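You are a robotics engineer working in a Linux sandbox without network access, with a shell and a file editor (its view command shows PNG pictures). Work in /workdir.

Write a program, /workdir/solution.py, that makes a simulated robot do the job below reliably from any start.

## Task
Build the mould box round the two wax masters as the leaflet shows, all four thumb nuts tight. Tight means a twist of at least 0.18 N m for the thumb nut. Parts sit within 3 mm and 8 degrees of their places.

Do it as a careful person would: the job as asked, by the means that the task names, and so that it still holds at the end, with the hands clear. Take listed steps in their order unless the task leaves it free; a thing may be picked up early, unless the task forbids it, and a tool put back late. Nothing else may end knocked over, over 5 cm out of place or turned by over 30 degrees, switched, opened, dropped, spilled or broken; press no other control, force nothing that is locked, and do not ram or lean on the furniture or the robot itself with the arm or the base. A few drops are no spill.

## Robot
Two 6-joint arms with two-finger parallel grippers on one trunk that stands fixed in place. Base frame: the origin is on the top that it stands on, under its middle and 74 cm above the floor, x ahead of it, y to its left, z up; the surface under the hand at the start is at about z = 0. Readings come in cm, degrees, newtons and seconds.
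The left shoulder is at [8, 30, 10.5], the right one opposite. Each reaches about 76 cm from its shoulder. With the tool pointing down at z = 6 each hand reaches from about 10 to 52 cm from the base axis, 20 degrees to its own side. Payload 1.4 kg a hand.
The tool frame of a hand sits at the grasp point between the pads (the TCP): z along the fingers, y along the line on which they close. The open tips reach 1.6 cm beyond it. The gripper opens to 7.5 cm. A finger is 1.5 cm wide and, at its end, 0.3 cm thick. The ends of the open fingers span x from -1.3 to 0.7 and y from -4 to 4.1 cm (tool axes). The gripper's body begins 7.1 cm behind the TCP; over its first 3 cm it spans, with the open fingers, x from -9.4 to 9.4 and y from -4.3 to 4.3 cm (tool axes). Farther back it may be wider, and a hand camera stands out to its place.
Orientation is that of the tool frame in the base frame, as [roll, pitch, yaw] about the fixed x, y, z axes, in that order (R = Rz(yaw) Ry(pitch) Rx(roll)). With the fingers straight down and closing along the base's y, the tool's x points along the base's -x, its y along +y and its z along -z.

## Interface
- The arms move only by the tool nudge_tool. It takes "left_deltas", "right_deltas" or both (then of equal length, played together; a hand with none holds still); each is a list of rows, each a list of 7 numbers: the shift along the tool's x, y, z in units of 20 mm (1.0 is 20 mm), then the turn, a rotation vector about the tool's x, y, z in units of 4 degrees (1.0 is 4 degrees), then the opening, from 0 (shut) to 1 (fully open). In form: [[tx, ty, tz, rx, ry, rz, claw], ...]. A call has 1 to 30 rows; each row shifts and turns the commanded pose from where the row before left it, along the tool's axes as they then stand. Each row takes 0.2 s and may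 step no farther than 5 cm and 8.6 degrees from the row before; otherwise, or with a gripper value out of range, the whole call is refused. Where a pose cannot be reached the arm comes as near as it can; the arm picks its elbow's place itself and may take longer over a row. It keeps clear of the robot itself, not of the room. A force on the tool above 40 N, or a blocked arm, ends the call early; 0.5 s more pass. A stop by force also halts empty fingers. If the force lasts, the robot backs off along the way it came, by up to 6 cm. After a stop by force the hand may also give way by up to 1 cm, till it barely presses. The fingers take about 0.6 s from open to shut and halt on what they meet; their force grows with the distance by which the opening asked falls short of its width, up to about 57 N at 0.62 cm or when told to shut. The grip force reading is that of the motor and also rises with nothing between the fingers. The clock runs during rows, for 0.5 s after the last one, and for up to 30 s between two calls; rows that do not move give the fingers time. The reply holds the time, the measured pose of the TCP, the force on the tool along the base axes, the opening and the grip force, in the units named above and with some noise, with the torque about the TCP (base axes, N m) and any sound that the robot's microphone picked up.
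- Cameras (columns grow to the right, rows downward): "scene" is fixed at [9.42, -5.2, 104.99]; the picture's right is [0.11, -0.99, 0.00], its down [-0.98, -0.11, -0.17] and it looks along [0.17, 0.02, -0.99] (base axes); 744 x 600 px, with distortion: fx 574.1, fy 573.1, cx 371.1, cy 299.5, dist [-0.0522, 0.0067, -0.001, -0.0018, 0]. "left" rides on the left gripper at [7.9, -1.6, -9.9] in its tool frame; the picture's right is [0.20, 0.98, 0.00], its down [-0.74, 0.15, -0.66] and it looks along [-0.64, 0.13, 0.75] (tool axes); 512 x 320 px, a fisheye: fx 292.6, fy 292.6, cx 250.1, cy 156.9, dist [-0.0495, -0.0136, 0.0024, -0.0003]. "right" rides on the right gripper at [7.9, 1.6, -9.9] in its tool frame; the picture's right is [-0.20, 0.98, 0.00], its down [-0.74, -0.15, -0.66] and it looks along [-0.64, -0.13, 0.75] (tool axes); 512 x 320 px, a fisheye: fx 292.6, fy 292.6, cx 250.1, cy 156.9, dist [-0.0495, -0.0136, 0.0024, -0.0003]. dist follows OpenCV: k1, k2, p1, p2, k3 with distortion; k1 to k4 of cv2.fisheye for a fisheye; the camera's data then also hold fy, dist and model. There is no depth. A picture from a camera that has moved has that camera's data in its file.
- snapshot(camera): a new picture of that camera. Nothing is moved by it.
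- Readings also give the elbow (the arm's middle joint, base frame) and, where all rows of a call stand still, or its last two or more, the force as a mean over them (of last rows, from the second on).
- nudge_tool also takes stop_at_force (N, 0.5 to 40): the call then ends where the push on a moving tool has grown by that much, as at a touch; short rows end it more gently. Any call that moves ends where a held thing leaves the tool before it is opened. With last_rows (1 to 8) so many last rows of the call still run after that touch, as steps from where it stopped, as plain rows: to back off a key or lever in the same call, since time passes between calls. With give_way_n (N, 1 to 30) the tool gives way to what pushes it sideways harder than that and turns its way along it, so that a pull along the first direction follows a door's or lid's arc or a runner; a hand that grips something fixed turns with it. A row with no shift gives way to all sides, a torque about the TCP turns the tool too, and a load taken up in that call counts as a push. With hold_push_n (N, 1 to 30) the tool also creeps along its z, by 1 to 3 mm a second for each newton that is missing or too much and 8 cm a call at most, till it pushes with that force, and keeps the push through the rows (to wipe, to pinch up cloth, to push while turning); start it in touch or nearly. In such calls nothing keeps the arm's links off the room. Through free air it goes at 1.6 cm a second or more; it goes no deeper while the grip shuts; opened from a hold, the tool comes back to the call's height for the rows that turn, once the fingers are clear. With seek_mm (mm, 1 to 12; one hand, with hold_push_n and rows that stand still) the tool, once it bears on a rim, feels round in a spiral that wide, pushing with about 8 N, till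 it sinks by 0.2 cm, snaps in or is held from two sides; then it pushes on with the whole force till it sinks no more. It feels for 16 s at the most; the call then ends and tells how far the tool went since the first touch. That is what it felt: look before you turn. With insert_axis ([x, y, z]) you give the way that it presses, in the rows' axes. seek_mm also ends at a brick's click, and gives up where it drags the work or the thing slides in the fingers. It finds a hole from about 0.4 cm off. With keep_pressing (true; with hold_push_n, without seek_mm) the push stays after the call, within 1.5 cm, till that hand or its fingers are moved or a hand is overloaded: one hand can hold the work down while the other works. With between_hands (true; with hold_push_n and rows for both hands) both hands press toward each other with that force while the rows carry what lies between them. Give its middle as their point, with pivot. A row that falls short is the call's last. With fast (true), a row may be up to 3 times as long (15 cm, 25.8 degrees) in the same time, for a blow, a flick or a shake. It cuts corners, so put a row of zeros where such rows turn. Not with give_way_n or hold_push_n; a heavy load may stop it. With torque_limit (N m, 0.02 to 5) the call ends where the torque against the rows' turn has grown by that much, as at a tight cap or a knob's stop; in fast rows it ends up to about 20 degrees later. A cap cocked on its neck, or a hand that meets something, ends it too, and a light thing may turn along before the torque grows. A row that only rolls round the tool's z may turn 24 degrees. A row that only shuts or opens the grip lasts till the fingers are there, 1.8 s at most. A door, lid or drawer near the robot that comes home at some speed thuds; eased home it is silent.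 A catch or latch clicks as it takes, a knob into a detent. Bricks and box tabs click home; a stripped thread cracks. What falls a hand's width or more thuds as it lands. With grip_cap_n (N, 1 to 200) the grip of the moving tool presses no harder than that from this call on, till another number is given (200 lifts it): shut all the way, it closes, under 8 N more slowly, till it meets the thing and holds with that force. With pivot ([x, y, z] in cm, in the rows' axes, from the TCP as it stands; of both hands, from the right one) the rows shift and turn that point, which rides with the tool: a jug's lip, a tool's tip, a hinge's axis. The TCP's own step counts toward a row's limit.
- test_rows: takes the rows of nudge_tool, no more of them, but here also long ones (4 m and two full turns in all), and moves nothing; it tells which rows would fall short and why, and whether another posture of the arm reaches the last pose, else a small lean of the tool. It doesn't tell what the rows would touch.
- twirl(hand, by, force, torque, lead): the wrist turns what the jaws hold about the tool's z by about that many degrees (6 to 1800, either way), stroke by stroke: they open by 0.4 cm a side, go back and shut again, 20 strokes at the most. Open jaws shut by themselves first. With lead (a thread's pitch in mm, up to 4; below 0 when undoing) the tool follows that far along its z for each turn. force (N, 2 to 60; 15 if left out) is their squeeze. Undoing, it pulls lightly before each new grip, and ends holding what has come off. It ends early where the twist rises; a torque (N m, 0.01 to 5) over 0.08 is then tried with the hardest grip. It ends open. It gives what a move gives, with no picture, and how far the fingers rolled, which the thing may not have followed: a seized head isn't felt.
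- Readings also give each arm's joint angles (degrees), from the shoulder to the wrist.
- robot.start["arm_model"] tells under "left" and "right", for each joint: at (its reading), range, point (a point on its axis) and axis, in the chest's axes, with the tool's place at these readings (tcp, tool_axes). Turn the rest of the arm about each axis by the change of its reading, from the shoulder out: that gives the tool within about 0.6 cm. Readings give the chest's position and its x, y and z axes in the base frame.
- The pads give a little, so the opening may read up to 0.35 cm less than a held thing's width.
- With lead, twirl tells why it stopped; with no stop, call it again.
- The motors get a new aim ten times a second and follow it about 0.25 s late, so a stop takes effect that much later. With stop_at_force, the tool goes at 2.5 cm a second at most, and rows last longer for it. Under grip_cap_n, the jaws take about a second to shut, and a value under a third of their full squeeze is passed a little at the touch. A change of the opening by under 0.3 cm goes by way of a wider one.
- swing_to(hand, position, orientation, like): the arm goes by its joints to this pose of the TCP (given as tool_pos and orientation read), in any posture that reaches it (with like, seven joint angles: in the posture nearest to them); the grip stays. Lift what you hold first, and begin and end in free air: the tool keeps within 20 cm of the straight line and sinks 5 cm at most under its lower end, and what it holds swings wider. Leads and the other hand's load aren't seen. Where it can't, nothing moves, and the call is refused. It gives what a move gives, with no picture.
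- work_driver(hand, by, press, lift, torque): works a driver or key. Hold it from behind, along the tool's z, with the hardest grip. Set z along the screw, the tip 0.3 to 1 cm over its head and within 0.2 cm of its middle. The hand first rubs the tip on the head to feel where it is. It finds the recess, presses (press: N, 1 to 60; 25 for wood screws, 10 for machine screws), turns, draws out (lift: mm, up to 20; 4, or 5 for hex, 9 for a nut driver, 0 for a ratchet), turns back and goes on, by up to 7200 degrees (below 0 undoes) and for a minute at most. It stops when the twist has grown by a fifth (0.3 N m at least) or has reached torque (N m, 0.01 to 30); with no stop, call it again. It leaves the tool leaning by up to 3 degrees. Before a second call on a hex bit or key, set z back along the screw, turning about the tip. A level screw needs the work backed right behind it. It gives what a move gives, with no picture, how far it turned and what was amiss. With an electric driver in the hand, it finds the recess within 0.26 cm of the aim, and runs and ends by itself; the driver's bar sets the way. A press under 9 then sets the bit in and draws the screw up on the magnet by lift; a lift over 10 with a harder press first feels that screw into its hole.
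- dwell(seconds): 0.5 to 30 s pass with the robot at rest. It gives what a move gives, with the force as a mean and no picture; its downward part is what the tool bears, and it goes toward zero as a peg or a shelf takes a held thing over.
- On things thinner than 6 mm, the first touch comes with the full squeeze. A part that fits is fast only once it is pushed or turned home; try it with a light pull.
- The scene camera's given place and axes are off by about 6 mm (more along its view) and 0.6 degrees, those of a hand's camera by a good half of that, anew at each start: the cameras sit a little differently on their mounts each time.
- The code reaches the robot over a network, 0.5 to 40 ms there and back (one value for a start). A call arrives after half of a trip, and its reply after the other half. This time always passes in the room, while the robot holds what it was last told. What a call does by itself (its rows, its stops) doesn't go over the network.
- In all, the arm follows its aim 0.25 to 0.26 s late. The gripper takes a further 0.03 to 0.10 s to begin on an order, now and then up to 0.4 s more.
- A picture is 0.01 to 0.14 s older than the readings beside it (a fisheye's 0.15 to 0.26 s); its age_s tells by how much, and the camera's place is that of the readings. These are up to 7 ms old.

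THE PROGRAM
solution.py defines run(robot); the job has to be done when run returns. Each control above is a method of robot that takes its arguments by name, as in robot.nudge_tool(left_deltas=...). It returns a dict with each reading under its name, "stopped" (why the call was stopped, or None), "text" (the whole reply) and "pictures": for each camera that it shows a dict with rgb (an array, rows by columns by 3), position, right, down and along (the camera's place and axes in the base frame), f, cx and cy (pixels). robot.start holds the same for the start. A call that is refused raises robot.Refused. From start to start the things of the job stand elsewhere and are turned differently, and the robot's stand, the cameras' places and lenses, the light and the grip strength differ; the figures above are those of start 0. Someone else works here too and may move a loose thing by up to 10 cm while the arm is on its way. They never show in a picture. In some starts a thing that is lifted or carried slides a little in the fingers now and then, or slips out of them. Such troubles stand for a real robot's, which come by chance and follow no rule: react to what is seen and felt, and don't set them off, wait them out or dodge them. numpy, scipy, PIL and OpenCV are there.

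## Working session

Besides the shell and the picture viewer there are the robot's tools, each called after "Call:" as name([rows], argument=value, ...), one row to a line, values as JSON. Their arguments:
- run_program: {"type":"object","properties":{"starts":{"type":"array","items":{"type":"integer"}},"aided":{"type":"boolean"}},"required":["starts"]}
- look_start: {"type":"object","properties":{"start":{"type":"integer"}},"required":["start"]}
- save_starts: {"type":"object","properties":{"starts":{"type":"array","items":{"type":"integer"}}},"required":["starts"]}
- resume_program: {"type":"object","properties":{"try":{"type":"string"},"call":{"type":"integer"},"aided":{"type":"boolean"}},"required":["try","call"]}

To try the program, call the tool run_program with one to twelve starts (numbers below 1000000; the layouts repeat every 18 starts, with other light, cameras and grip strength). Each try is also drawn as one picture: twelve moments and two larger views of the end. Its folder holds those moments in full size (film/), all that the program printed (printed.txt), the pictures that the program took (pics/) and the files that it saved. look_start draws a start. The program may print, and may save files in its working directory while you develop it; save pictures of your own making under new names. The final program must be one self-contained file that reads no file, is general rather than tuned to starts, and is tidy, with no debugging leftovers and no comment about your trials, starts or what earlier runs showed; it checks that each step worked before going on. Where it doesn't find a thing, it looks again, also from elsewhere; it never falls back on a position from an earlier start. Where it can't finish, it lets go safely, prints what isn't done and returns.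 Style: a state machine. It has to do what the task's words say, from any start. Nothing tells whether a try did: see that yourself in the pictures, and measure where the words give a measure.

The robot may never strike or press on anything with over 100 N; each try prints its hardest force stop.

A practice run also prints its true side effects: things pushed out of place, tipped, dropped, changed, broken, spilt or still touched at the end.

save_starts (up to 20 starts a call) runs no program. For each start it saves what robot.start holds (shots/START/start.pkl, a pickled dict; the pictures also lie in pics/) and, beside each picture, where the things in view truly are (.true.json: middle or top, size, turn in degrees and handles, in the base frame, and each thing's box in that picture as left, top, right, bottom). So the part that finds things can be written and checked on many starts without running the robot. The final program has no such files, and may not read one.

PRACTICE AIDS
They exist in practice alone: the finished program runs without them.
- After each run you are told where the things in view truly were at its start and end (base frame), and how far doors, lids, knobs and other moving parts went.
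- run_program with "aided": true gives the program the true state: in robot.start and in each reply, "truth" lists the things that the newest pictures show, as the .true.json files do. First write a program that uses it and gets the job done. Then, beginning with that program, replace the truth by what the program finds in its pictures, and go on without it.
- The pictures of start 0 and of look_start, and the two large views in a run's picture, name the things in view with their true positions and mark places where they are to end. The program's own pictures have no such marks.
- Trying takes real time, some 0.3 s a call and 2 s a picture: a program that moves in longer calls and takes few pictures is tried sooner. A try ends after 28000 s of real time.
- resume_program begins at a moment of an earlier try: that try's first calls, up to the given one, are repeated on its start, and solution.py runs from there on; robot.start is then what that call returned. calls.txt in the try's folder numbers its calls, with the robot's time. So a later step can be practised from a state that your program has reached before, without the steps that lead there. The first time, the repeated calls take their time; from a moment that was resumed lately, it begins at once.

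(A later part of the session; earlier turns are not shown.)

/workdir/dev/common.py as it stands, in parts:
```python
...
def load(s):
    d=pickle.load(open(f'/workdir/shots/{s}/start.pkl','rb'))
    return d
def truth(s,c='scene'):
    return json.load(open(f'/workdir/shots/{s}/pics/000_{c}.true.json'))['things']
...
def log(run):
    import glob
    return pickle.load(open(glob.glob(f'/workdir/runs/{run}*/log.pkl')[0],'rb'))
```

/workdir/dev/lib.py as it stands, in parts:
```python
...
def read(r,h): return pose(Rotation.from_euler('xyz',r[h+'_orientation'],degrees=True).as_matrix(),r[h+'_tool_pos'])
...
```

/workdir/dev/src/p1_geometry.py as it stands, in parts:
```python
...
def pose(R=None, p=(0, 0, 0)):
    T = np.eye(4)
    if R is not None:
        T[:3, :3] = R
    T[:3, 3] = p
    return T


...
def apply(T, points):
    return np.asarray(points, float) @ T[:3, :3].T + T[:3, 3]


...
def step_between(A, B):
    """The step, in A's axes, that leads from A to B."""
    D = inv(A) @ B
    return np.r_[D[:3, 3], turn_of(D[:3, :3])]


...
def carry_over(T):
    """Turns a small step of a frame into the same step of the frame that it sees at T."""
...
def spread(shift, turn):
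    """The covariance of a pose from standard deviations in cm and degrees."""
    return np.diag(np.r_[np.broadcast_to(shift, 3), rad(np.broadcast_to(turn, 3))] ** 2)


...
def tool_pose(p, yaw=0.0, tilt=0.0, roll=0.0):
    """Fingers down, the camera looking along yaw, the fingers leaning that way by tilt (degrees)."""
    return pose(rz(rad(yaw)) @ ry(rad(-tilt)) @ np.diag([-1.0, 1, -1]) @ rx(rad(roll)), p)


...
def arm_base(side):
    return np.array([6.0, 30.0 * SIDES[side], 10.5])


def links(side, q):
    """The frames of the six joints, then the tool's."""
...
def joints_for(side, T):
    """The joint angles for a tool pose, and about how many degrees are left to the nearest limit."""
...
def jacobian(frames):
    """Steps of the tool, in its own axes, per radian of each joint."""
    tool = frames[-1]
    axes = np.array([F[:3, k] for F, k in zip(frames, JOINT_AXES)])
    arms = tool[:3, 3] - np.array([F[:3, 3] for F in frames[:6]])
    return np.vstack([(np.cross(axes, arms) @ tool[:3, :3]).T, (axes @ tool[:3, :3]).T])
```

```bash
cd /workdir; cat dev/src/p2_view.py dev/src/p3_models.py
```

```text
# ======================================================================================
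# Pictures, and the fitting of edge models to them
# ======================================================================================

# How lightness, greenness and warmth change across an edge, from the inside out.
ANY, LIGHTER, DARKER, GREENER = (0, 0, 0), (1, 0, 0), (-1, 0, 0), (0, 1, 0)
WARMER, COOLER = (0, 0, 0.5), (0, 0, -0.5)


def sample(image, uv):
    flat = uv.reshape(len(uv), -1, 2).astype(np.float32)
    values = cv2.remap(image, flat[..., 0], flat[..., 1], cv2.INTER_LINEAR, borderMode=cv2.BORDER_REPLICATE)
    return values.reshape(uv.shape[:-1] + image.shape[2:])


class View:
    """A fisheye picture with the camera's pose T."""

    def __init__(self, picture, T):
        self.T = T
        self.focal = np.array([picture["f"], picture.get("fy", picture["f"])])
        self.centre = np.array([picture["cx"], picture["cy"]])
        self.bend = np.array(picture["dist"][:4])
        self.rgb = picture["rgb"]
        r, g, b = np.moveaxis(np.log(cv2.GaussianBlur(self.rgb.astype(np.float32), (0, 0), 0.5) + 10), 2, 0)
        self.colour = np.dstack([(r + g + b) / 3, 2 * g - r - b, r - b])
        self.open = np.zeros(self.rgb.shape[:2], np.uint8)
        self.open[3:-3, 3:-3] = 1

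    def widening(self, angle):
        return np.polyval(np.r_[self.bend[::-1], 1], angle * angle)

    def project(self, points, T=np.eye(4)):
        """The pixels of points that are given in the frame T."""
        c = apply(inv(self.T) @ T, points)
        off = np.hypot(c[..., 0], c[..., 1]) + 1e-9
        angle = np.minimum(np.arctan2(off, c[..., 2]), 1.5)
        return c[..., :2] * (angle * self.widening(angle) / off)[..., None] * self.focal + self.centre

    def rays(self, uv):
        m = (np.asarray(uv, float) - self.centre) / self.focal
        off = norm(m, axis=-1) + 1e-9
        angle = off
        for _ in range(10):
            angle = off / self.widening(angle)
        return np.concatenate([m * (np.sin(angle) / off)[..., None], np.cos(angle)[..., None]], -1) @ self.T[:3, :3].T

    def on_level(self, uv, z):
        """Where the pixels' rays meet the height z."""
        rays = self.rays(uv)
        return self.T[:3, 3] + rays * ((z - self.T[2, 3]) / np.minimum(rays[..., 2:], -1e-3))

    def shows(self, uv):
        u, v = np.moveaxis(np.rint(uv).astype(int), -1, 0)
        return self.open[np.clip(v, 0, self.open.shape[0] - 1), np.clip(u, 0, self.open.shape[1] - 1)] > 0

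    def cover(self, corners, T, margin=3):
        """Leaves out the pixels of a convex body."""
        hull = cv2.convexHull(np.rint(self.project(corners, T)).astype(np.int32))
        cv2.fillConvexPoly(self.open, hull, 0)
        cv2.polylines(self.open, [hull], True, 0, 2 * margin + 1)


def edges_at(points, along, outward, change):
    """Rows of: a point of an edge, the edge's direction, its outer side, and the change of colour."""
    return np.hstack([np.broadcast_to(np.asarray(a, float), np.shape(points)) for a in (points, along, outward, change)])


def line(a, b, outward, change, pitch=0.25):
    a, b = np.array(a, float), np.array(b, float)
    count = max(1, round(norm(b - a) / pitch))
    return edges_at(a + np.outer((np.arange(count) + 0.5) / count, b - a), (b - a) / norm(b - a), outward, change)


def ring(centre, radius, change, count=24):
    angle = (np.arange(count) + 0.5) / count * 2 * np.pi
    out = np.c_[np.cos(angle), np.sin(angle), 0 * angle]
    return edges_at(centre + radius * out, np.cross(Z, out), out, change)


def flanks(x, y, radius, low, high, eye, change, pitch=0.15):
    """The two outlines of an upright cylinder."""
    towards = np.arctan2(eye[1] - y, eye[0] - x)
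    half = np.arccos(min(1.0, radius / np.hypot(eye[0] - x, eye[1] - y)))
    outs = [rz(towards + side * half)[:, 0] for side in (-1, 1)]
    return np.vstack([line((x, y, low) + radius * o, (x, y, high) + radius * o, o, change, pitch) for o in outs])


def turned(edges, T):
    return np.hstack([apply(T, edges[:, :3]), edges[:, 3:6] @ T[:3, :3].T, edges[:, 6:9] @ T[:3, :3].T, edges[:, 9:]])


def facing(edges, eye):
    return np.sum((eye - edges[:, :3]) * edges[:, 6:9], axis=1) > 0


@dataclass
class Box:
    T: np.ndarray
    half: np.ndarray

    def distance(self, points):
        beyond = np.abs(apply(inv(self.T), points)) - self.half
        return norm(np.maximum(beyond, 0), axis=-1) + np.minimum(beyond.max(axis=-1), 0)

    def hides(self, points, eye):
        points, eye = apply(inv(self.T), points), apply(inv(self.T), eye)
        way = np.where(np.abs(eye - points) < 1e-9, 1e-9, eye - points)
        a, b = (0.03 - self.half - points) / way, (self.half - 0.03 - points) / way
        enter, leave = np.minimum(a, b).max(axis=-1), np.maximum(a, b).min(axis=-1)
        return (leave > np.maximum(enter, 0)) & (enter < 1)

    def at(self, T):
        return Box(T @ self.T, self.half)


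def block(length, width, low, high, x=0.0, y=0.0):
    return Box(upright(x, y, (low + high) / 2), np.array([length, width, high - low]) / 2)


def unhidden(points, eye, boxes):
    free = np.ones(len(points), bool)
    for box in boxes:
        free &= ~box.hides(points, eye)
    return free


class Outline:
    """The edges of a model at pose T that the view should show, in pixels."""

    def __init__(self, view, model, T, hiders=()):
        edges = model(apply(inv(T), view.T[:3, 3]))
        self.total = len(edges)
        free = view.shows(view.project(edges[:, :3], T)) & unhidden(apply(T, edges[:, :3]), view.T[:3, 3], hiders)
        edges = edges[free]
        self.view, self.points, self.change = view, edges[:, :3], edges[:, 9:]
        self.uv = view.project(self.points, T)
        along = view.project(self.points + 0.02 * edges[:, 3:6], T) - self.uv
        self.along = along / (norm(along, axis=1, keepdims=True) + 1e-9)
        across = self.along[:, ::-1] * [-1, 1]
        outward = view.project(self.points + 0.02 * edges[:, 6:9], T) - self.uv
        self.across = across * np.where(np.sum(outward * across, axis=1, keepdims=True) < 0, -1, 1)

    def contrast(self, difference):
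        """How strongly colour differences, (edges, places, 3), speak for these edges."""
        return np.where(self.change.any(axis=1)[:, None], np.einsum("epc,ec->ep", difference, self.change),
                        0.7 * norm(difference, axis=2))

    def best_shift(self, reach):
        """The shift in pixels that lays the outline best on the picture, and its mean contrast (0 to 1)."""
        steps = np.arange(-reach, reach + 0.1, 1.5)
        shifts = np.stack(np.meshgrid(steps, steps), -1).reshape(-1, 2)
        places, side = self.uv[:, None] + shifts, 1.5 * self.across[:, None]
        contrast = self.contrast(sample(self.view.colour, places + side) - sample(self.view.colour, places - side))
        score = (np.clip(contrast / 0.15, -0.3, 1) * self.view.shows(places)).mean(axis=0)
        return shifts[score.argmax()], score.max()

    def find(self, reach):
        """For each edge point the matching pixel across it, and how far it can be trusted."""
        steps = np.arange(-reach - 1.5, reach + 1.6, 0.5)
        places = self.uv[:, None] + steps[:, None] * self.across[:, None]
        profile = sum(sample(self.view.colour, places + k * self.along[:, None]) for k in (-1.2, 0, 1.2)) / 3
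        contrast = self.contrast(profile[:, 3:] - profile[:, :-3])
        steps = (steps[3:] + steps[:-3])[1:-1] / 2
        before, here, after = contrast[:, :-2], contrast[:, 1:-1], contrast[:, 2:]
        merit = (here >= after) * (here > before) * np.sqrt(np.clip(here, 0, 0.3)) * np.exp(-(steps / reach) ** 2)
        pick = np.arange(len(merit)), merit.argmax(axis=1)
        a, b, c = before[pick], here[pick], after[pick]
        offset = steps[pick[1]] + 0.5 * np.clip(0.5 * (a - c) / np.minimum(a - 2 * b + c, -1e-9), -0.5, 0.5)
        found = self.uv + offset[:, None] * self.across
        return found, (merit[pick] > 0) * self.view.shows(found) * np.clip((b - 0.025) / 0.06, 0, 1)

    def slopes(self, T):
        """Pixels that each edge moves across itself per step of the model."""
        here = self.view.project(self.points, T)
        g = np.stack([np.sum((self.view.project(self.points + 0.01 * e, T) - here) * self.across, axis=1)
                      for e in (X, Y, Z)], 1) / 0.01
        return np.hstack([g, np.cross(self.points, g)])


@dataclass
class Fit:
    T: np.ndarray
    information: np.ndarray = field(default_factory=lambda: np.zeros((6, 6)))
    agreement: float = 0.0
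    count: int = 0


def fit_edges(view, model, guess, doubt, search=0, reaches=(4, 2.5, 2), hiders=(), start=None):
    """The pose of an edge model that suits both the picture and a guess with the covariance doubt."""
    prior = np.linalg.inv(doubt)
    T = guess if start is None else start
    fit = Fit(T)
    for reach in ([None] if search else []) + list(reaches):
        outline = Outline(view, model, T, hiders)
        if len(outline.uv) < 8:
            return Fit(T)
        if reach is None:
            found, trust, slack = outline.uv + outline.best_shift(search)[0], np.ones(len(outline.uv)), 50.0
        else:
            (found, trust), slack = outline.find(reach), reach / 3
        for _ in range(4):
            miss = np.sum((found - view.project(outline.points, T)) * outline.across, axis=1)
            weight = trust / (1 + (miss / slack) ** 2)
            J = outline.slopes(T)
            information = J.T @ (weight[:, None] * J)
            pull = J.T @ (weight * miss) + prior @ step_between(T, guess)
            T = T @ step_by(np.linalg.solve(information + prior, pull))
        fit = Fit(T, information, float(np.mean(trust * np.exp(-miss ** 2 / 2))), len(miss))
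    return fit


# ======================================================================================
# What the things look like. Each model gives the edges seen from an eye in its own frame.
# ======================================================================================

PLATE_TOP, STUD_TOP, PIN_TOP = 1.2, 7.75, 1.85
STUDS = [(x, y) for x in (4.0, -4.0) for y in (6.0, -6.0)]
PINS = [(0.0, 2.6), (0.0, -2.6)]
PLATE_BOXES = [block(14, 18, 0, PLATE_TOP)] + [block(0.8, 0.8, PLATE_TOP, STUD_TOP, x, y) for x, y in STUDS]


def finger_edges(gap):
    def model(eye):
        edges = []
        for side in (-1, 1):
            def at(x, thick, z):
                return x, side * (gap / 2 + thick), z
            edges += [line(at(0.475, 0.35, 1.18), at(0.475, 0.68, -0.72), side * Y, LIGHTER, 0.15),
                      line(at(0.48, 0.93, -1.48), at(0.49, 1.835, -3.69), side * Y, LIGHTER, 0.17),
                      line(at(0.475, 0.06, 1.616), at(0.475, 0.22, 1.616), Z, LIGHTER, 0.03),
                      line(at(0.2, -0.026, 1.576), at(-0.6, -0.026, 1.461), -side * Y, LIGHTER, 0.15),
                      line(at(-1.2, -0.007, 1.0), at(-3.6, 0.115, -1.74), -side * Y, LIGHTER, 0.25)]
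        return np.vstack(edges)
    return model


def finger_hulls(gap):
    """The corners of the convex pieces of both fingers and of the rail above them."""
    sections = [(1.62, -0.8, 0.31), (-0.97, -2.9, 0.73), (-4.6, -7.5, 2.25), (-5.8, -9.0, 2.35)]
    hulls = [[(x, side * (gap / 2 + y), z) for z, back, thick in pair for x in (0.5, back) for y in (0, thick)]
             for side in (-1, 1) for pair in zip(sections, sections[1:])]
    return hulls + [[(x, y, z) for x in (0.6, -9) for y in (-5, 0, 5) for z in (-4.9, -8)]]


def plate_edges(eye):
    edges = []
    for out, along, reach, half in ((X, Y, 7, 9), (-X, Y, 7, 9), (Y, X, 9, 7), (-Y, X, 9, 7)):
        a, b = reach * out - half * along, reach * out + half * along
        side_seen = eye @ out > reach + 0.1 * eye[2]
        if side_seen:
            edges += [line(a + PLATE_TOP * Z, b + PLATE_TOP * Z, out, DARKER, 0.4), line(a, b, out, (0.5, 0.7, 0), 0.8)]
        elif eye @ out < reach + 0.02 * eye[2]:
            edges.append(line(a + PLATE_TOP * Z, b + PLATE_TOP * Z, out, GREENER, 0.4))
    edges = np.vstack(edges)
    return edges[unhidden(edges[:, :3], eye, PLATE_BOXES[1:])]


def stud_edges(eye, studs=STUDS):
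    """The threaded ends of the studs."""
    edges = []
    for x, y in studs:
        top = ring(np.array([x, y, STUD_TOP]), 0.25, ANY, 14)
        edges += [flanks(x, y, 0.25, 6.6, STUD_TOP - 0.1, eye, ANY), top[~facing(top, eye)]]
    return np.vstack(edges)


def shank_edges(eye, studs=STUDS):
    """Where the studs' square shanks meet the plate."""
    edges = np.vstack([turned(line((0.35, -0.3, 0), (0.35, 0.3, 0), X, LIGHTER, 0.15), upright(x, y, PLATE_TOP, k * np.pi / 2))
                       for x, y in studs for k in range(4)])
    return edges[facing(edges, eye)]
```

```bash
cd /workdir; cat dev/lib.py dev/common.py dev/a7.py dev/xlib.py; cat solution.py
```

```text
import glob,os
for _f in sorted(glob.glob('/workdir/dev/src/p*.py')):
    exec(compile(open(_f).read(),_f,'exec'))
np.set_printoptions(precision=2,suppress=True,linewidth=200)
def read(r,h): return pose(Rotation.from_euler('xyz',r[h+'_orientation'],degrees=True).as_matrix(),r[h+'_tool_pos'])
def campose(p):
    u,_,vt=np.linalg.svd(np.array([p['right'],p['down'],p['along']]).T); return pose(u@vt,p['position'])
def show(v,sc=3,gam=.7): return cv2.resize((255*(v.rgb/255.)**gam).astype(np.uint8),None,fx=sc,fy=sc,interpolation=cv2.INTER_CUBIC)
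def dots(im,uv,sc,col=(255,0,0),r=1):
    for u in (np.reshape(uv,(-1,2))+.5)*sc-.5:
        if np.abs(u).max()<9000: cv2.circle(im,(int(round(u[0])),int(round(u[1]))),r,col,-1)
    return im
def crop(im,uv,sc,w,h=None):
    h=h or w; u=(np.array(uv)*sc).astype(int); im=np.pad(im,((h,h),(w,w),(0,0))); u=np.clip(u,0,[im.shape[1]-2*w,im.shape[0]-2*h])
    return im[u[1]+h//2:u[1]+h//2+h,u[0]+w//2:u[0]+w//2+w]
import pickle, json, numpy as np, cv2
from PIL import Image
def load(s):
    d=pickle.load(open(f'/workdir/shots/{s}/start.pkl','rb'))
    return d
def truth(s,c='scene'):
    return json.load(open(f'/workdir/shots/{s}/pics/000_{c}.true.json'))['things']
def save(n,im): Image.fromarray(im).save('/workdir/v/'+n+'.png')
def sheet(n,ims,cols=3,scale=1):
    ims=[cv2.resize(i,None,fx=scale,fy=scale,interpolation=cv2.INTER_CUBIC) if scale!=1 else i for i in ims]
    while len(ims)%cols: ims.append(ims[0]*0)
    save(n,np.vstack([np.hstack(ims[j:j+cols]) for j in range(0,len(ims),cols)]))
def log(run):
    import glob
    return pickle.load(open(glob.glob(f'/workdir/runs/{run}*/log.pkl')[0],'rb'))
from common import *
from lib import *
import glob
from scipy.optimize import least_squares
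out={}
full=lambda eye: np.vstack([plate_edges(eye),stud_edges(eye),shank_edges(eye)])
res=[]
for run,py in (('006_start4',-5.5),('006_start16',4.5),('006_start10',-5.5)):
  L=[e for e in log(run) if 'pic' in e]
  for h in SIDES:
    E=[e for e in L if e['h']==h]; e=E[0]
    M0=inv(read(e['r'],h))@campose(e['pic'])
    v=View(e['pic'],np.eye(4)); A=carry_over(inv(M0))
    f=fit_edges(v,finger_edges(e['r'][h+'_finger_gap']),inv(M0),A@spread(.35,.3)@A.T,search=12,reaches=(5,3,2,2)); M=inv(f.T)
    print(run,h,'mount',M[:3,3],deg(step_between(M0,M)[3:]),'%.2f'%f.agreement)
    obs=[];corr=np.eye(4)
    for e in E[1:]:
        T=campose(e['pic'])@inv(M0); v=View(e['pic'],T@M)
        for hl in finger_hulls(7.5): v.cover(hl,T)
        P=upright(32.5,py); A=carry_over(inv(T)@P); best=None
        for st in (None,T@corr@inv(T)@P):
            f=fit_edges(v,full,P,A@spread(.8,3)@A.T,search=24,reaches=(10,7,5,3,2,2),start=st)
            if best is None or f.agreement>best.agreement: best=f
        f=best
        if f.agreement>.7: corr=inv(T)@f.T@inv(P)@T
        Tt=P@inv(f.T)@T; B=carry_over(inv(P)@Tt)
        I=np.linalg.inv(B).T@f.information@np.linalg.inv(B)
        obs.append((T,Tt,I,f.agreement))
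        if f.agreement>.7: res.append((v,f.T))
    print(np.array([o[3] for o in obs]))
    out[run,h]=obs
pickle.dump(out,open('/tmp/cal.pkl','wb'))
# which geometry suits best
def part(fn,name,dirs):
    Js=[];ms=[]
    for v,T in res:
        o=Outline(v,fn,T)
        if len(o.uv)<1: continue
        q,w=o.find(2.5); m=((q-o.uv)*o.across).sum(1); J=o.slopes(T)[:,:3]; k=w>.7
        s=np.sign(o.points)
        Js.append(np.c_[J[:,0]*s[:,0],J[:,1]*s[:,1],J[:,2],np.ones(len(J))][k]); ms.append(m[k])
    J=np.vstack(Js);m=np.concatenate(ms); r=least_squares(lambda x:J@x-m,np.zeros(4),loss='cauchy',f_scale=.5)
    print(name,np.round(r.x,3).tolist(),len(m),'mad %.2f'%np.median(np.abs(r.fun)))
part(stud_edges,'stud',0);part(shank_edges,'shank',0)
for sig in (DARKER,GREENER,(0.5,0.7,0)):
    part(lambda eye:(lambda e:e[(e[:,9:]==sig).all(1)])(plate_edges(eye)) if (plate_edges(eye)[:,9:]==sig).all(1).any() else plate_edges(eye)[:1],str(sig),0)
import pickle, time, numpy as np
from kin import *
np.set_printoptions(precision=2,suppress=True,linewidth=200)
class X:
    def __init__(s,robot):
        s.robot=robot; s.r=robot.start; s.cmd={h:read(s.r,h) for h in SIDE}; s.claw={h:1. for h in SIDE}; s.log=[]
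    def rows(s,h,Ts,claw=None):
        out=[]; C=s.cmd[h]
        if claw is not None: s.claw[h]=claw
        for T in Ts:
            D=inv(C)@T; out.append([float(v) for v in (*(D[:3,3]/2),*(deg(rotvec(D[:3,:3]))/4),s.claw[h])]); C=T
        s.cmd[h]=C; return out
    def play(s,h,Ts,claw=None,tag='',**k):
        for i in range(0,len(Ts),30):
            s.r=s.robot.nudge_tool(**{h+'_deltas':s.rows(h,Ts[i:i+30],claw)},**k)
            s.log.append(dict(tag=tag,h=h,cmd=s.cmd[h],r=s.r))
            extra=[l for l in s.r['text'].split('\n') if not any(l.startswith(p) for p in ('clock','left_','right_','chest','left joints','right joints'))]
            if s.r['stopped'] or extra: print('  >>',s.r['stopped'],extra)
            if s.r['stopped']: s.cmd[h]=read(s.r,h); break
        return s.r
    def line(s,h,T,step=3,ang=7):
        C=s.cmd[h]; v=rotvec(C[:3,:3].T@T[:3,:3]); d=T[:3,3]-C[:3,3]
        n=max(1,int(np.ceil(max(np.linalg.norm(d)/step,deg(np.linalg.norm(v))/ang))))
        return [pose(C[:3,:3]@expr(v*k/n),C[:3,3]+d*k/n) for k in range(1,n+1)]
    def go(s,h,T,claw=None,step=3,hold=1,tag='',**k):
        Ts=s.line(h,T,step)
        bad=[i for i,t in enumerate(Ts) if ik(h,t)[1]<0]
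        if bad: print('  infeasible',bad,len(Ts),T[:3,3])
        return s.play(h,Ts+[T]*hold,claw,tag,**k)
    def err(s,h,T=None):
        T=s.cmd[h] if T is None else T; M=read(s.r,h)
        return np.r_[M[:3,3]-T[:3,3],deg(rotvec(M[:3,:3]@T[:3,:3].T))]
    def snap(s,h,tag=''):
        p=s.robot.snapshot(camera=h)
        s.log.append(dict(tag=tag,h=h,cmd=s.cmd.get(h),r=s.r,pic=p['pictures'][h],truth=p.get('truth')))
        return p['pictures'][h]
    def dump(s): pickle.dump(s.log,open('log.pkl','wb'))
import sys; sys.path.insert(0,'/workdir/dev')
from xlib import *
def run(robot):
    x=X(robot); rng=np.random.default_rng(1)
    s0=robot.start['pictures']['scene']['position']
    c=np.array([32.5,-5.5 if s0[1]>-120 else 4.5,1.2])
    try:
        for h in ('right','left'):
            sg=SIDE[h]; x.snap(h,'claw')
            x.go(h,tool((30,25*sg,17),-20*sg,15))
            n=0;views=[]
            while n<22:
                yaw=-sg*rng.uniform(-45,135); tilt=rng.uniform(-8,28); roll=rng.uniform(-20,20); d=rng.uniform(20,27)
                R=tool((0,0,0),yaw,tilt)[:3,:3]@rx(rad(roll)); a=rad(rng.uniform(23,29))
                T=pose(R,c-R@(np.array([7.9,0,-9.9])+d*np.array([-np.sin(a),0,np.cos(a)])))
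                if T[2,3]>11.5 and ik(h,T)[1]>3: views.append(T); n+=1
            for T in views:
                q0=ik(h,x.cmd[h])[0]; q1=ik(h,T)[0]; m=int(np.abs(deg(q1-q0)).max()/5)+2
                Ts=[fk(h,q0+(q1-q0)*k/m) for k in range(1,m+1)]
                for t in Ts: t[2,3]=max(t[2,3],11.5)
                x.play(h,Ts+[T]); x.snap(h,'plate')
            x.go(h,tool((24,25*sg,17),-20*sg,15)); x.go(h,tool((24,38*sg,17),0,15))
    finally: x.dump()
```

```bash
cd /workdir/dev; cp /tmp/cal.pkl . ; cat > a8.py <<'E'
from common import *
from lib import *
cal=pickle.load(open('cal.pkl','rb'))
MASS=[(1,(0,0,13),1.2),(2,(12,0,6),0.9),(3,(4,0,0),0.45),(4,(3,0,0),0.4),(6,(-1,0,-8),0.75)]
def grav(fr):
    t=np.zeros(6)
    for j in range(6):
        ax=fr[j][:3,JOINT_AXES[j]]
        for k,p,m in MASS:
            if k>=j: t[j]+=ax@np.cross(apply(fr[k],p)-fr[j][:3,3],-Z*m*9.81)/100
    return t
def feats(h,T,qprev,opts):
    q,_=joints_for(h,T); fr=links(h,q); J=jacobian(fr); g=grav(fr)
    F={}
    F['off']=J*rad(1)
    F['sag']=(J*g)[:,1:]*rad(1)
    F['lash']=J*np.sign(q-qprev)*rad(1)
    F['gsign']=(J*np.tanh(g/0.03))[:,3:]*rad(1)
    F['scale']=J*q*rad(1)
    F['mount']=np.eye(6)*np.r_[1,1,1,rad(1),rad(1),rad(1)]
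    F['base']=carry_over(inv(pose(None,arm_base(h)))@T)*np.r_[1,1,1,rad(1),rad(1),rad(1)]
    F['len']=np.array([np.r_[T[:3,:3].T@a,0,0,0] for a in (fr[1][:3,2],fr[2][:3,0])]).T
    return np.hstack([F[o] for o in opts]),q,g
SD=dict(off=[2]*6,sag=[.3,.3,1,2,2],lash=[.2]*6,gsign=[.3]*3,scale=[1]*6,mount=[.2,.2,.2,.5,.5,.5],base=[.3,.3,.3,.3,.3,.3],len=[.2,.2])
def run(opts,verbose=False):
    tot=[]
    for (r,h),obs in cal.items():
        rows=[];qp=joints_for(h,tool_pose((30,25*SIDES[h],17),-20*SIDES[h],15))[0]
        for T,Tt,I,a in obs:
            F,q,g=feats(h,T,qp,opts); qp=q
            C=np.linalg.inv(I+1e-3*np.eye(6))*4+spread(.02,.05)
            rows.append((F,step_between(T,Tt),np.linalg.inv(C),T,Tt))
        P=np.diag(1/np.concatenate([SD[o] for o in opts])**2)
        def solve(rows):
            return np.linalg.solve(P+sum(F.T@W@F for F,y,W,*_ in rows),sum(F.T@W@y for F,y,W,*_ in rows))
        x=solve(rows)
        e=[]
        for i,(F,y,W,T,Tt) in enumerate(rows):
            xi=solve(rows[:i]+rows[i+1:]); d=y-F@xi
            e.append(np.r_[Tt[:3,:3]@d[:3],deg(Tt[:3,:3]@d[3:])])
        e=np.array(e); tot.append(e)
        if verbose:
            print(r,h,'loo',np.sqrt((e**2).mean(0)));k=0
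            for o in opts: print('   ',o,x[k:k+len(SD[o])]); k+=len(SD[o])
    e=np.vstack(tot); print(opts,np.round(np.sqrt((e**2).mean(0)),3).tolist())
if __name__=='__main__':
  for o in (['off'],['off','mount'],['off','mount','sag'],['off','mount','sag','lash'],['off','mount','sag','lash','gsign'],['off','mount','sag','lash','scale'],['off','mount','sag','lash','base'],['off','mount','sag','lash','len'],['off','mount','sag','lash','base','gsign','scale','len']): run(o)
  run(['off','mount','sag','lash','base','gsign','scale'],True)
E
python a8.py
```

```text
['off'] [0.135, 0.155, 0.159, 0.512, 0.41, 0.292]
['off', 'mount'] [0.118, 0.136, 0.125, 0.476, 0.506, 0.264]
['off', 'mount', 'sag'] [0.087, 0.101, 0.073, 0.39, 0.388, 0.242]
['off', 'mount', 'sag', 'lash'] [0.078, 0.092, 0.075, 0.387, 0.377, 0.227]
['off', 'mount', 'sag', 'lash', 'gsign'] [0.077, 0.092, 0.075, 0.382, 0.365, 0.225]
['off', 'mount', 'sag', 'lash', 'scale'] [0.077, 0.084, 0.074, 0.367, 0.353, 0.225]
['off', 'mount', 'sag', 'lash', 'base'] [0.059, 0.069, 0.045, 0.219, 0.208, 0.205]
['off', 'mount', 'sag', 'lash', 'len'] [0.076, 0.083, 0.07, 0.347, 0.361, 0.23]
['off', 'mount', 'sag', 'lash', 'base', 'gsign', 'scale', 'len'] [0.061, 0.067, 0.046, 0.226, 0.206, 0.194]
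006_start4 left loo [0.08 0.07 0.03 0.22 0.19 0.19]
    off [ 0.38  0.05 -0.29 -1.02 -0.93  0.7 ]
    mount [ 0.13 -0.05 -0.01  0.    0.01  0.07]
    sag [-0.01  0.2  -0.07 -0.15 -1.27]
    lash [-0.13 -0.01 -0.04 -0.04 -0.09 -0.02]
    base [-0.28  0.13 -0.07  0.63 -0.83  0.01]
    gsign [0.03 0.03 0.08]
    scale [ 0.2   0.41 -0.01 -0.27 -0.33 -0.14]
006_start4 right loo [0.04 0.1  0.06 0.37 0.19 0.29]
    off [ 0.33  0.95 -0.31  0.27 -1.61 -4.14]
    mount [ 0.1  -0.04 -0.22  0.1   0.03 -0.24]
    sag [0.05 0.05 0.21 0.33 0.42]
    lash [-0.1  -0.02  0.01 -0.01 -0.03  0.03]
    base [ 0.39  0.3  -0.02 -0.34 -0.51  0.01]
    gsign [0.05 0.01 0.  ]
    scale [-0.21 -0.17  0.69  0.7   0.19 -0.03]
006_start16 left loo [0.06 0.03 0.03 0.15 0.21 0.16]
    off [0.25 0.91 0.28 1.66 0.89 3.17]
    mount [ 0.17  0.03 -0.05 -0.04  0.01  0.18]
    sag [-0.01 -0.   -0.25 -0.12  0.19]
    lash [-0.09 -0.    0.02 -0.01 -0.05 -0.07]
    base [ 0.76 -0.34  0.11  0.47 -0.5   0.01]
    gsign [ 0.08 -0.01  0.05]
    scale [ 0.04 -0.04  0.25 -0.02  0.17  0.01]
006_start16 right loo [0.05 0.06 0.06 0.2  0.25 0.21]
    off [ 0.93  0.22  0.12 -2.17 -3.31 -0.14]
    mount [ 0.15 -0.08 -0.37  0.15 -0.17  0.03]
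    sag [ 0.    0.05  0.24  0.71 -0.53]
    lash [-0.1  -0.04 -0.06 -0.06 -0.02 -0.04]
    base [-0.52  0.34 -0.23 -0.15 -0.62  0.02]
    gsign [-0.01 -0.03 -0.02]
    scale [-0.01  0.41  0.35  0.39  0.15 -0.07]
006_start10 left loo [0.08 0.08 0.04 0.19 0.21 0.17]
    off [ 0.16 -0.27  1.37 -1.89  0.21 -1.45]
    mount [ 0.02  0.01  0.07 -0.17  0.34 -0.1 ]
    sag [-0.13 -0.06  0.4   0.58 -0.1 ]
    lash [-0.1  -0.03 -0.06 -0.04 -0.03  0.02]
    base [-0.53 -0.   -0.24  0.35 -0.48  0.  ]
    gsign [ 0.02 -0.05  0.1 ]
    scale [ 0.63  1.24 -0.17 -0.2  -0.24 -0.11]
006_start10 right loo [0.05 0.04 0.03 0.15 0.17 0.09]
    off [-0.92  0.09  0.07 -0.21  1.84 -1.84]
    mount [ 0.24  0.14 -0.33 -0.05  0.18 -0.18]
    sag [ 0.08  0.21 -0.1   0.46  0.21]
    lash [-0.13 -0.02 -0.01 -0.03 -0.06  0.  ]
    base [ 0.41 -0.1   0.   -0.44 -0.7  -0.02]
    gsign [ 0.08  0.03 -0.  ]
    scale [ 0.17 -0.1   0.13  0.28  0.47 -0.05]
['off', 'mount', 'sag', 'lash', 'base', 'gsign', 'scale'] [0.061, 0.067, 0.046, 0.226, 0.206, 0.194]
```

```bash
cd /workdir/dev; cat > a9.py <<'E'
from a8 import *
for run_ in ('006_start4','006_start16','006_start10'):
  for h in SIDES:
    E=[e for e in log(run_) if 'pic' not in e and e['h']==h]
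    A=[];qp=None
    for e in E:
        qc=joints_for(h,e['cmd'])[0]; qr=joints_for(h,read(e['r'],h))[0]
        if qp is not None: A.append(np.r_[deg(qr-qc),deg(qc-qp),grav(links(h,qr))])
        qp=qc
    A=np.array(A); s=''
    for j in range(6):
        k=np.abs(A[:,6+j])>2
        F=np.c_[np.sign(A[k,6+j]),np.ones(k.sum()),A[k,12+j]]
        x=np.linalg.lstsq(F,A[k,j],rcond=1e-4)[0]; s+=' | %5.2f %5.2f %5.2f ~%.2f'%(*x,np.std(F@x-A[k,j]))
    print(run_[4:],h[0],s)
print(E[3]['r']['text'])
E
python a9.py; python - <<'E'
import sys; sys.path.insert(0,'/workdir/dev')
from common import *
for t in truth(0): print(t)
E
```

```text
start4 l  | -0.07  0.03  0.00 ~0.16 | -0.32 -0.12  0.02 ~0.17 | -0.17  0.78 -0.17 ~0.27 | -0.24  0.08  0.02 ~0.18 | -0.20  0.06  0.03 ~0.12 | -0.16  0.02  0.23 ~0.14
start4 r  | -0.16  0.04  0.00 ~0.16 | -0.30  0.07 -0.02 ~0.18 | -0.22  1.87 -0.35 ~0.26 | -0.27 -0.11  0.31 ~0.27 | -0.22  0.03  0.02 ~0.13 | -0.25  0.04 -0.29 ~0.16
start16 l  | -0.13  0.02  0.00 ~0.06 | -0.22  0.10 -0.03 ~0.12 | -0.19 -0.58  0.14 ~0.20 | -0.19 -0.11  0.32 ~0.14 | -0.30 -0.09 -0.08 ~0.10 | -0.25  0.12 -1.37 ~0.12
start16 r  | -0.10  0.01  0.00 ~0.07 | -0.25 -0.04 -0.02 ~0.14 | -0.12  2.88 -0.49 ~0.34 | -0.19 -0.24  0.45 ~0.25 | -0.22  0.01 -0.11 ~0.11 | -0.21  0.00  0.30 ~0.18
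start10 l  | -0.17  0.02  0.00 ~0.14 | -0.29 -0.04  0.02 ~0.22 | -0.14 -1.20  0.17 ~0.30 | -0.26  0.34 -0.29 ~0.17 | -0.22  0.00  0.10 ~0.12 | -0.18 -0.01 -0.40 ~0.18
start10 r  | -0.22  0.15  0.00 ~0.23 | -0.31  0.14 -0.03 ~0.17 | -0.29  1.85 -0.33 ~0.22 | -0.30 -0.10  0.34 ~0.20 | -0.20 -0.04 -0.15 ~0.16 | -0.31  0.13 -0.33 ~0.23
clock: 9.9
left_tool_pos: [39.7, 29.61, 11.26]
left_orientation: [-179.7, -1.2, 179.9]
left_ft_force: [-0.7, -0.1, 0.2]
left_ft_torque: [0.01, 0.01, 0.0]
left_finger_gap: 7.5
left_grasp_force: 0.1
left_joint angles: [0.5, 25.6, 0.0, 76.2, 79.5, 89.7, 0.4]
left_elbow: [19.4, 29.9, 34.3]
right_tool_pos: [34.18, -10.76, 13.66]
right_orientation: [173.8, 11.6, -89.4]
right_ft_force: [1.7, 0.6, 0.9]
right_ft_torque: [-0.01, 0.01, -0.03]
right_finger_gap: 7.5
right_grasp_force: 0.0
right_joint angles: [34.0, 19.9, 0.0, 77.6, 81.4, 76.9, -57.0]
right_elbow: [15.11, -23.9, 35.29]
right joints allow a turn about the tool's z of: [180.0, -60.0]
chest position: [0.02, 0.01, 10.48]
chest axes: [[1.0, 0.0, 0.0], [0.0, 1.0, 0.0], [0.0, 0.0, 1.0]]
{'name': 'red master rose', 'centre': [17.4, -8.1, 1.3], 'size': [3.7, 3.6, 2.6], 'yaw': -2.0, 'tilt': 0, 'foot_top_z': [0.0, 2.6], 'box': [377, 342, 399, 364]}
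{'name': 'yellow master daisy', 'centre': [12.5, -15.7, 1.1], 'size': [3.8, 3.7, 2.2], 'yaw': 34.0, 'tilt': 0, 'foot_top_z': [0.0, 2.2], 'box': [417, 374, 438, 397]}
{'name': 'grooved post', 'centre': [17.3, 9.1, 2.3], 'size': [2.2, 2.2, 4.5], 'yaw': -145.0, 'tilt': 0, 'foot_top_z': [0.0, 4.5], 'box': [283, 335, 302, 353]}
{'name': 'grooved post', 'centre': [45.5, 30.2, 2.3], 'size': [2.2, 2.2, 4.5], 'yaw': -26.0, 'tilt': 0, 'foot_top_z': [0.0, 4.5], 'box': [191, 174, 211, 191]}
{'name': 'grooved post', 'centre': [21.4, 17.2, 2.3], 'size': [2.2, 2.2, 4.5], 'yaw': 58.0, 'tilt': 0, 'foot_top_z': [0.0, 4.5], 'box': [240, 308, 262, 328]}
{'name': 'grooved post', 'centre': [33.0, 22.6, 2.3], 'size': [2.2, 2.2, 4.5], 'yaw': 36.0, 'tilt': 0, 'foot_top_z': [0.0, 4.5], 'box': [220, 242, 241, 263]}
{'name': 'long amber wall', 'centre': [49.4, -28.6, 3.0], 'size': [10.5, 0.4, 4.4], 'yaw': -95.0, 'tilt': 0, 'foot_top_z': [0.8, 5.2], 'box': [484, 185, 522, 200]}
{'name': 'long amber wall', 'centre': [45.2, -28.2, 3.0], 'size': [10.5, 0.4, 4.4], 'yaw': -95.0, 'tilt': 0, 'foot_top_z': [0.8, 5.2], 'box': [480, 205, 540, 225]}
{'name': 'short amber wall', 'centre': [41.0, -27.8, 3.0], 'size': [6.5, 0.4, 4.4], 'yaw': -95.0, 'tilt': 0, 'foot_top_z': [0.8, 5.2], 'box': [487, 229, 526, 244]}
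{'name': 'short amber wall', 'centre': [36.8, -27.4, 3.0], 'size': [6.5, 0.4, 4.4], 'yaw': -95.0, 'tilt': 0, 'foot_top_z': [0.8, 5.2], 'box': [483, 252, 523, 265]}
{'name': 'blue top frame', 'centre': [48.6, 5.7, 1.6], 'size': [14.4, 10.4, 0.8], 'yaw': -89.0, 'tilt': 0, 'foot_top_z': [1.2, 2.0], 'box': [290, 154, 371, 214]}
{'name': 'thumb nut', 'centre': [25.0, 30.7, 0.8], 'size': [2.5, 2.5, 1.6], 'yaw': 26.0, 'tilt': 0, 'foot_top_z': [0.0, 1.6], 'box': [175, 285, 191, 299]}
{'name': 'thumb nut', 'centre': [14.0, 21.5, 0.8], 'size': [2.5, 2.5, 1.6], 'yaw': 131.0, 'tilt': 0, 'foot_top_z': [0.0, 1.6], 'box': [215, 349, 231, 363]}
{'name': 'thumb nut', 'centre': [28.6, 7.4, 0.8], 'size': [2.5, 2.5, 1.6], 'yaw': -34.0, 'tilt': 0, 'foot_top_z': [0.0, 1.6], 'box': [303, 278, 317, 293]}
{'name': 'thumb nut', 'centre': [32.4, 14.2, 0.8], 'size': [2.5, 2.5, 1.6], 'yaw': -156.0, 'tilt': 0, 'foot_top_z': [0.0, 1.6], 'box': [268, 255, 283, 269]}
{'name': 'wall rest', 'centre': [43.1, -28.0, 0.9], 'size': [13.0, 16.5, 1.8], 'yaw': -95.0, 'tilt': 0, 'foot_top_z': [0.0, 1.8], 'box': [464, 183, 541, 279]}
```

View /workdir/start0/pics/000_scene.png

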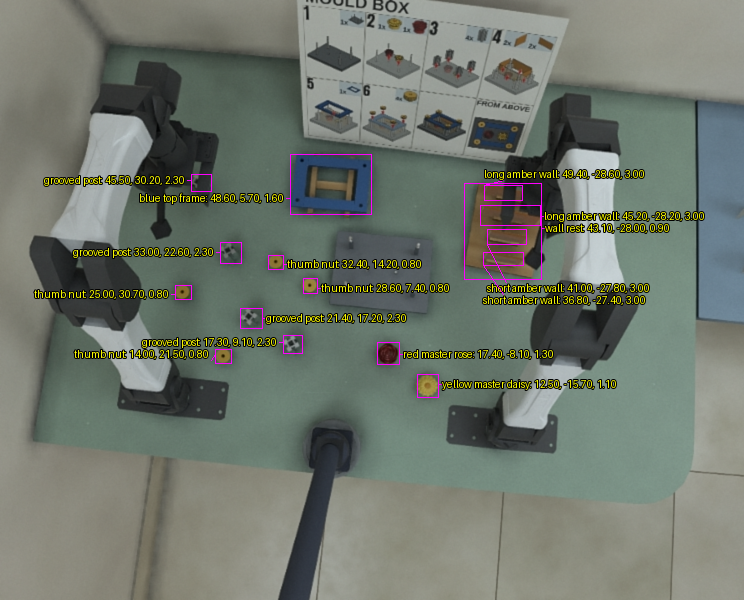

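```bash
cd /workdir/dev; python - <<'E'
from common import *
for s in range(18):
    T={}
    for c in ('scene','left','right'):
        for t in truth(s,c): T[(t['name'],tuple(t['centre']))]=t
    by={}
    for (n,c),t in T.items(): by.setdefault(n.split()[-1] if 'wall' not in n else n[:5],[]).append('%.0f,%.0f'%c[:2]+('/%d'%t['yaw'] if n in('wall rest','blue top frame') else ''))
    print(s,' '.join(k+':'+' '.join(v) for k,v in by.items() if k not in('long ','short')))
E
ls /workdir/runs/004_start0
```

```text
0 rose:17,-8 daisy:12,-16 post:17,9 46,30 21,17 33,23 frame:49,6/-89 nut:25,31 14,22 29,7 32,14 wall :43,-28/-95
1 rose:16,-25 daisy:10,-7 post:49,-1 19,17 44,-3 8,6 frame:48,-20/-89 nut:17,-10 53,15 32,4 32,16 wall :29,-45/-114
2 rose:54,24 daisy:19,-27 post:43,9 26,19 31,3 42,17 frame:48,-10/-97 nut:34,11 36,24 50,12 20,12 wall :35,-42/-129
3 rose:46,16 daisy:37,19 post:36,43 17,17 31,19 44,27 frame:49,2/-103 nut:36,27 18,45 59,38 47,22 wall :29,-15/-97
4 rose:50,18 post:23,-18 20,37 35,18 35,28 frame:48,-4/-89 nut:26,7 31,23 46,8 20,8 wall :28,-34/-96 plate:32,-6
5 rose:35,22 daisy:18,-33 post:16,-18 53,16 50,-1 61,24 frame:49,-13/-88 nut:41,4 32,7 26,4 51,4 wall :39,-30/-77
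6 rose:45,11 daisy:35,18 post:13,-2 22,14 52,-12 48,18 frame:49,-0/-89 nut:19,2 42,20 53,16 52,38 wall :37,-21/-62
7 rose:42,18 daisy:36,-29 post:42,32 11,-12 7,7 26,3 frame:43,-12/-88 nut:6,14 36,16 36,5 19,19 wall :31,-42/-101
8 rose:25,-18 daisy:15,-25 post:31,8 34,43 18,8 48,8 frame:48,-8/-100 nut:22,28 29,33 38,20 48,21 wall :42,-28/-98
9 rose:20,-9 daisy:51,-19 post:42,19 48,22 19,14 42,42 frame:49,4/-106 nut:9,15 33,21 15,33 53,39 wall :26,-24/-114
10 rose:25,12 daisy:16,-25 post:44,-21 13,16 17,-3 35,24 frame:48,-5/-87 nut:51,10 41,10 45,28 wall :30,-36/-92 plate:32,-6
11 rose:36,7 daisy:18,-24 post:10,14 30,33 43,2 29,18 frame:43,-12/-92 nut:40,23 31,27 14,7 wall :34,-32/-78 rest:43,-12
12 rose:16,18 daisy:33,14 post:30,22 42,23 14,32 42,30 frame:44,7/-88 nut:22,33 25,16 36,32 30,37 wall :33,-21/-63
13 rose:35,21 daisy:20,15 post:48,31 63,30 44,28 40,41 frame:49,5/-99 nut:44,34 32,46 23,26 42,17 wall :28,-24/-73
14 rose:16,-3 daisy:21,-14 post:16,4 30,14 46,27 22,30 frame:48,0/-84 nut:27,30 38,30 7,9 48,20 wall :37,-20/-80
15 rose:15,-3 daisy:29,15 post:32,-13 39,29 6,12 47,16 frame:49,-0/-106 nut:30,20 36,12 51,38 36,35 wall :50,-25/-96
16 rose:13,-2 post:52,22 18,38 29,37 45,39 frame:48,-3/-101 nut:45,26 28,22 40,23 27,30 wall :45,-25/-112 plate:32,4
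17 rose:27,-20 daisy:14,-23 post:42,-21 31,9 21,6 15,10 frame:48,-7/-92 nut:24,30 36,34 38,9 29,25 wall :35,-34/-91
calls.txt
film
film.png
log.pkl
pics
printed.txt
solution.py
```

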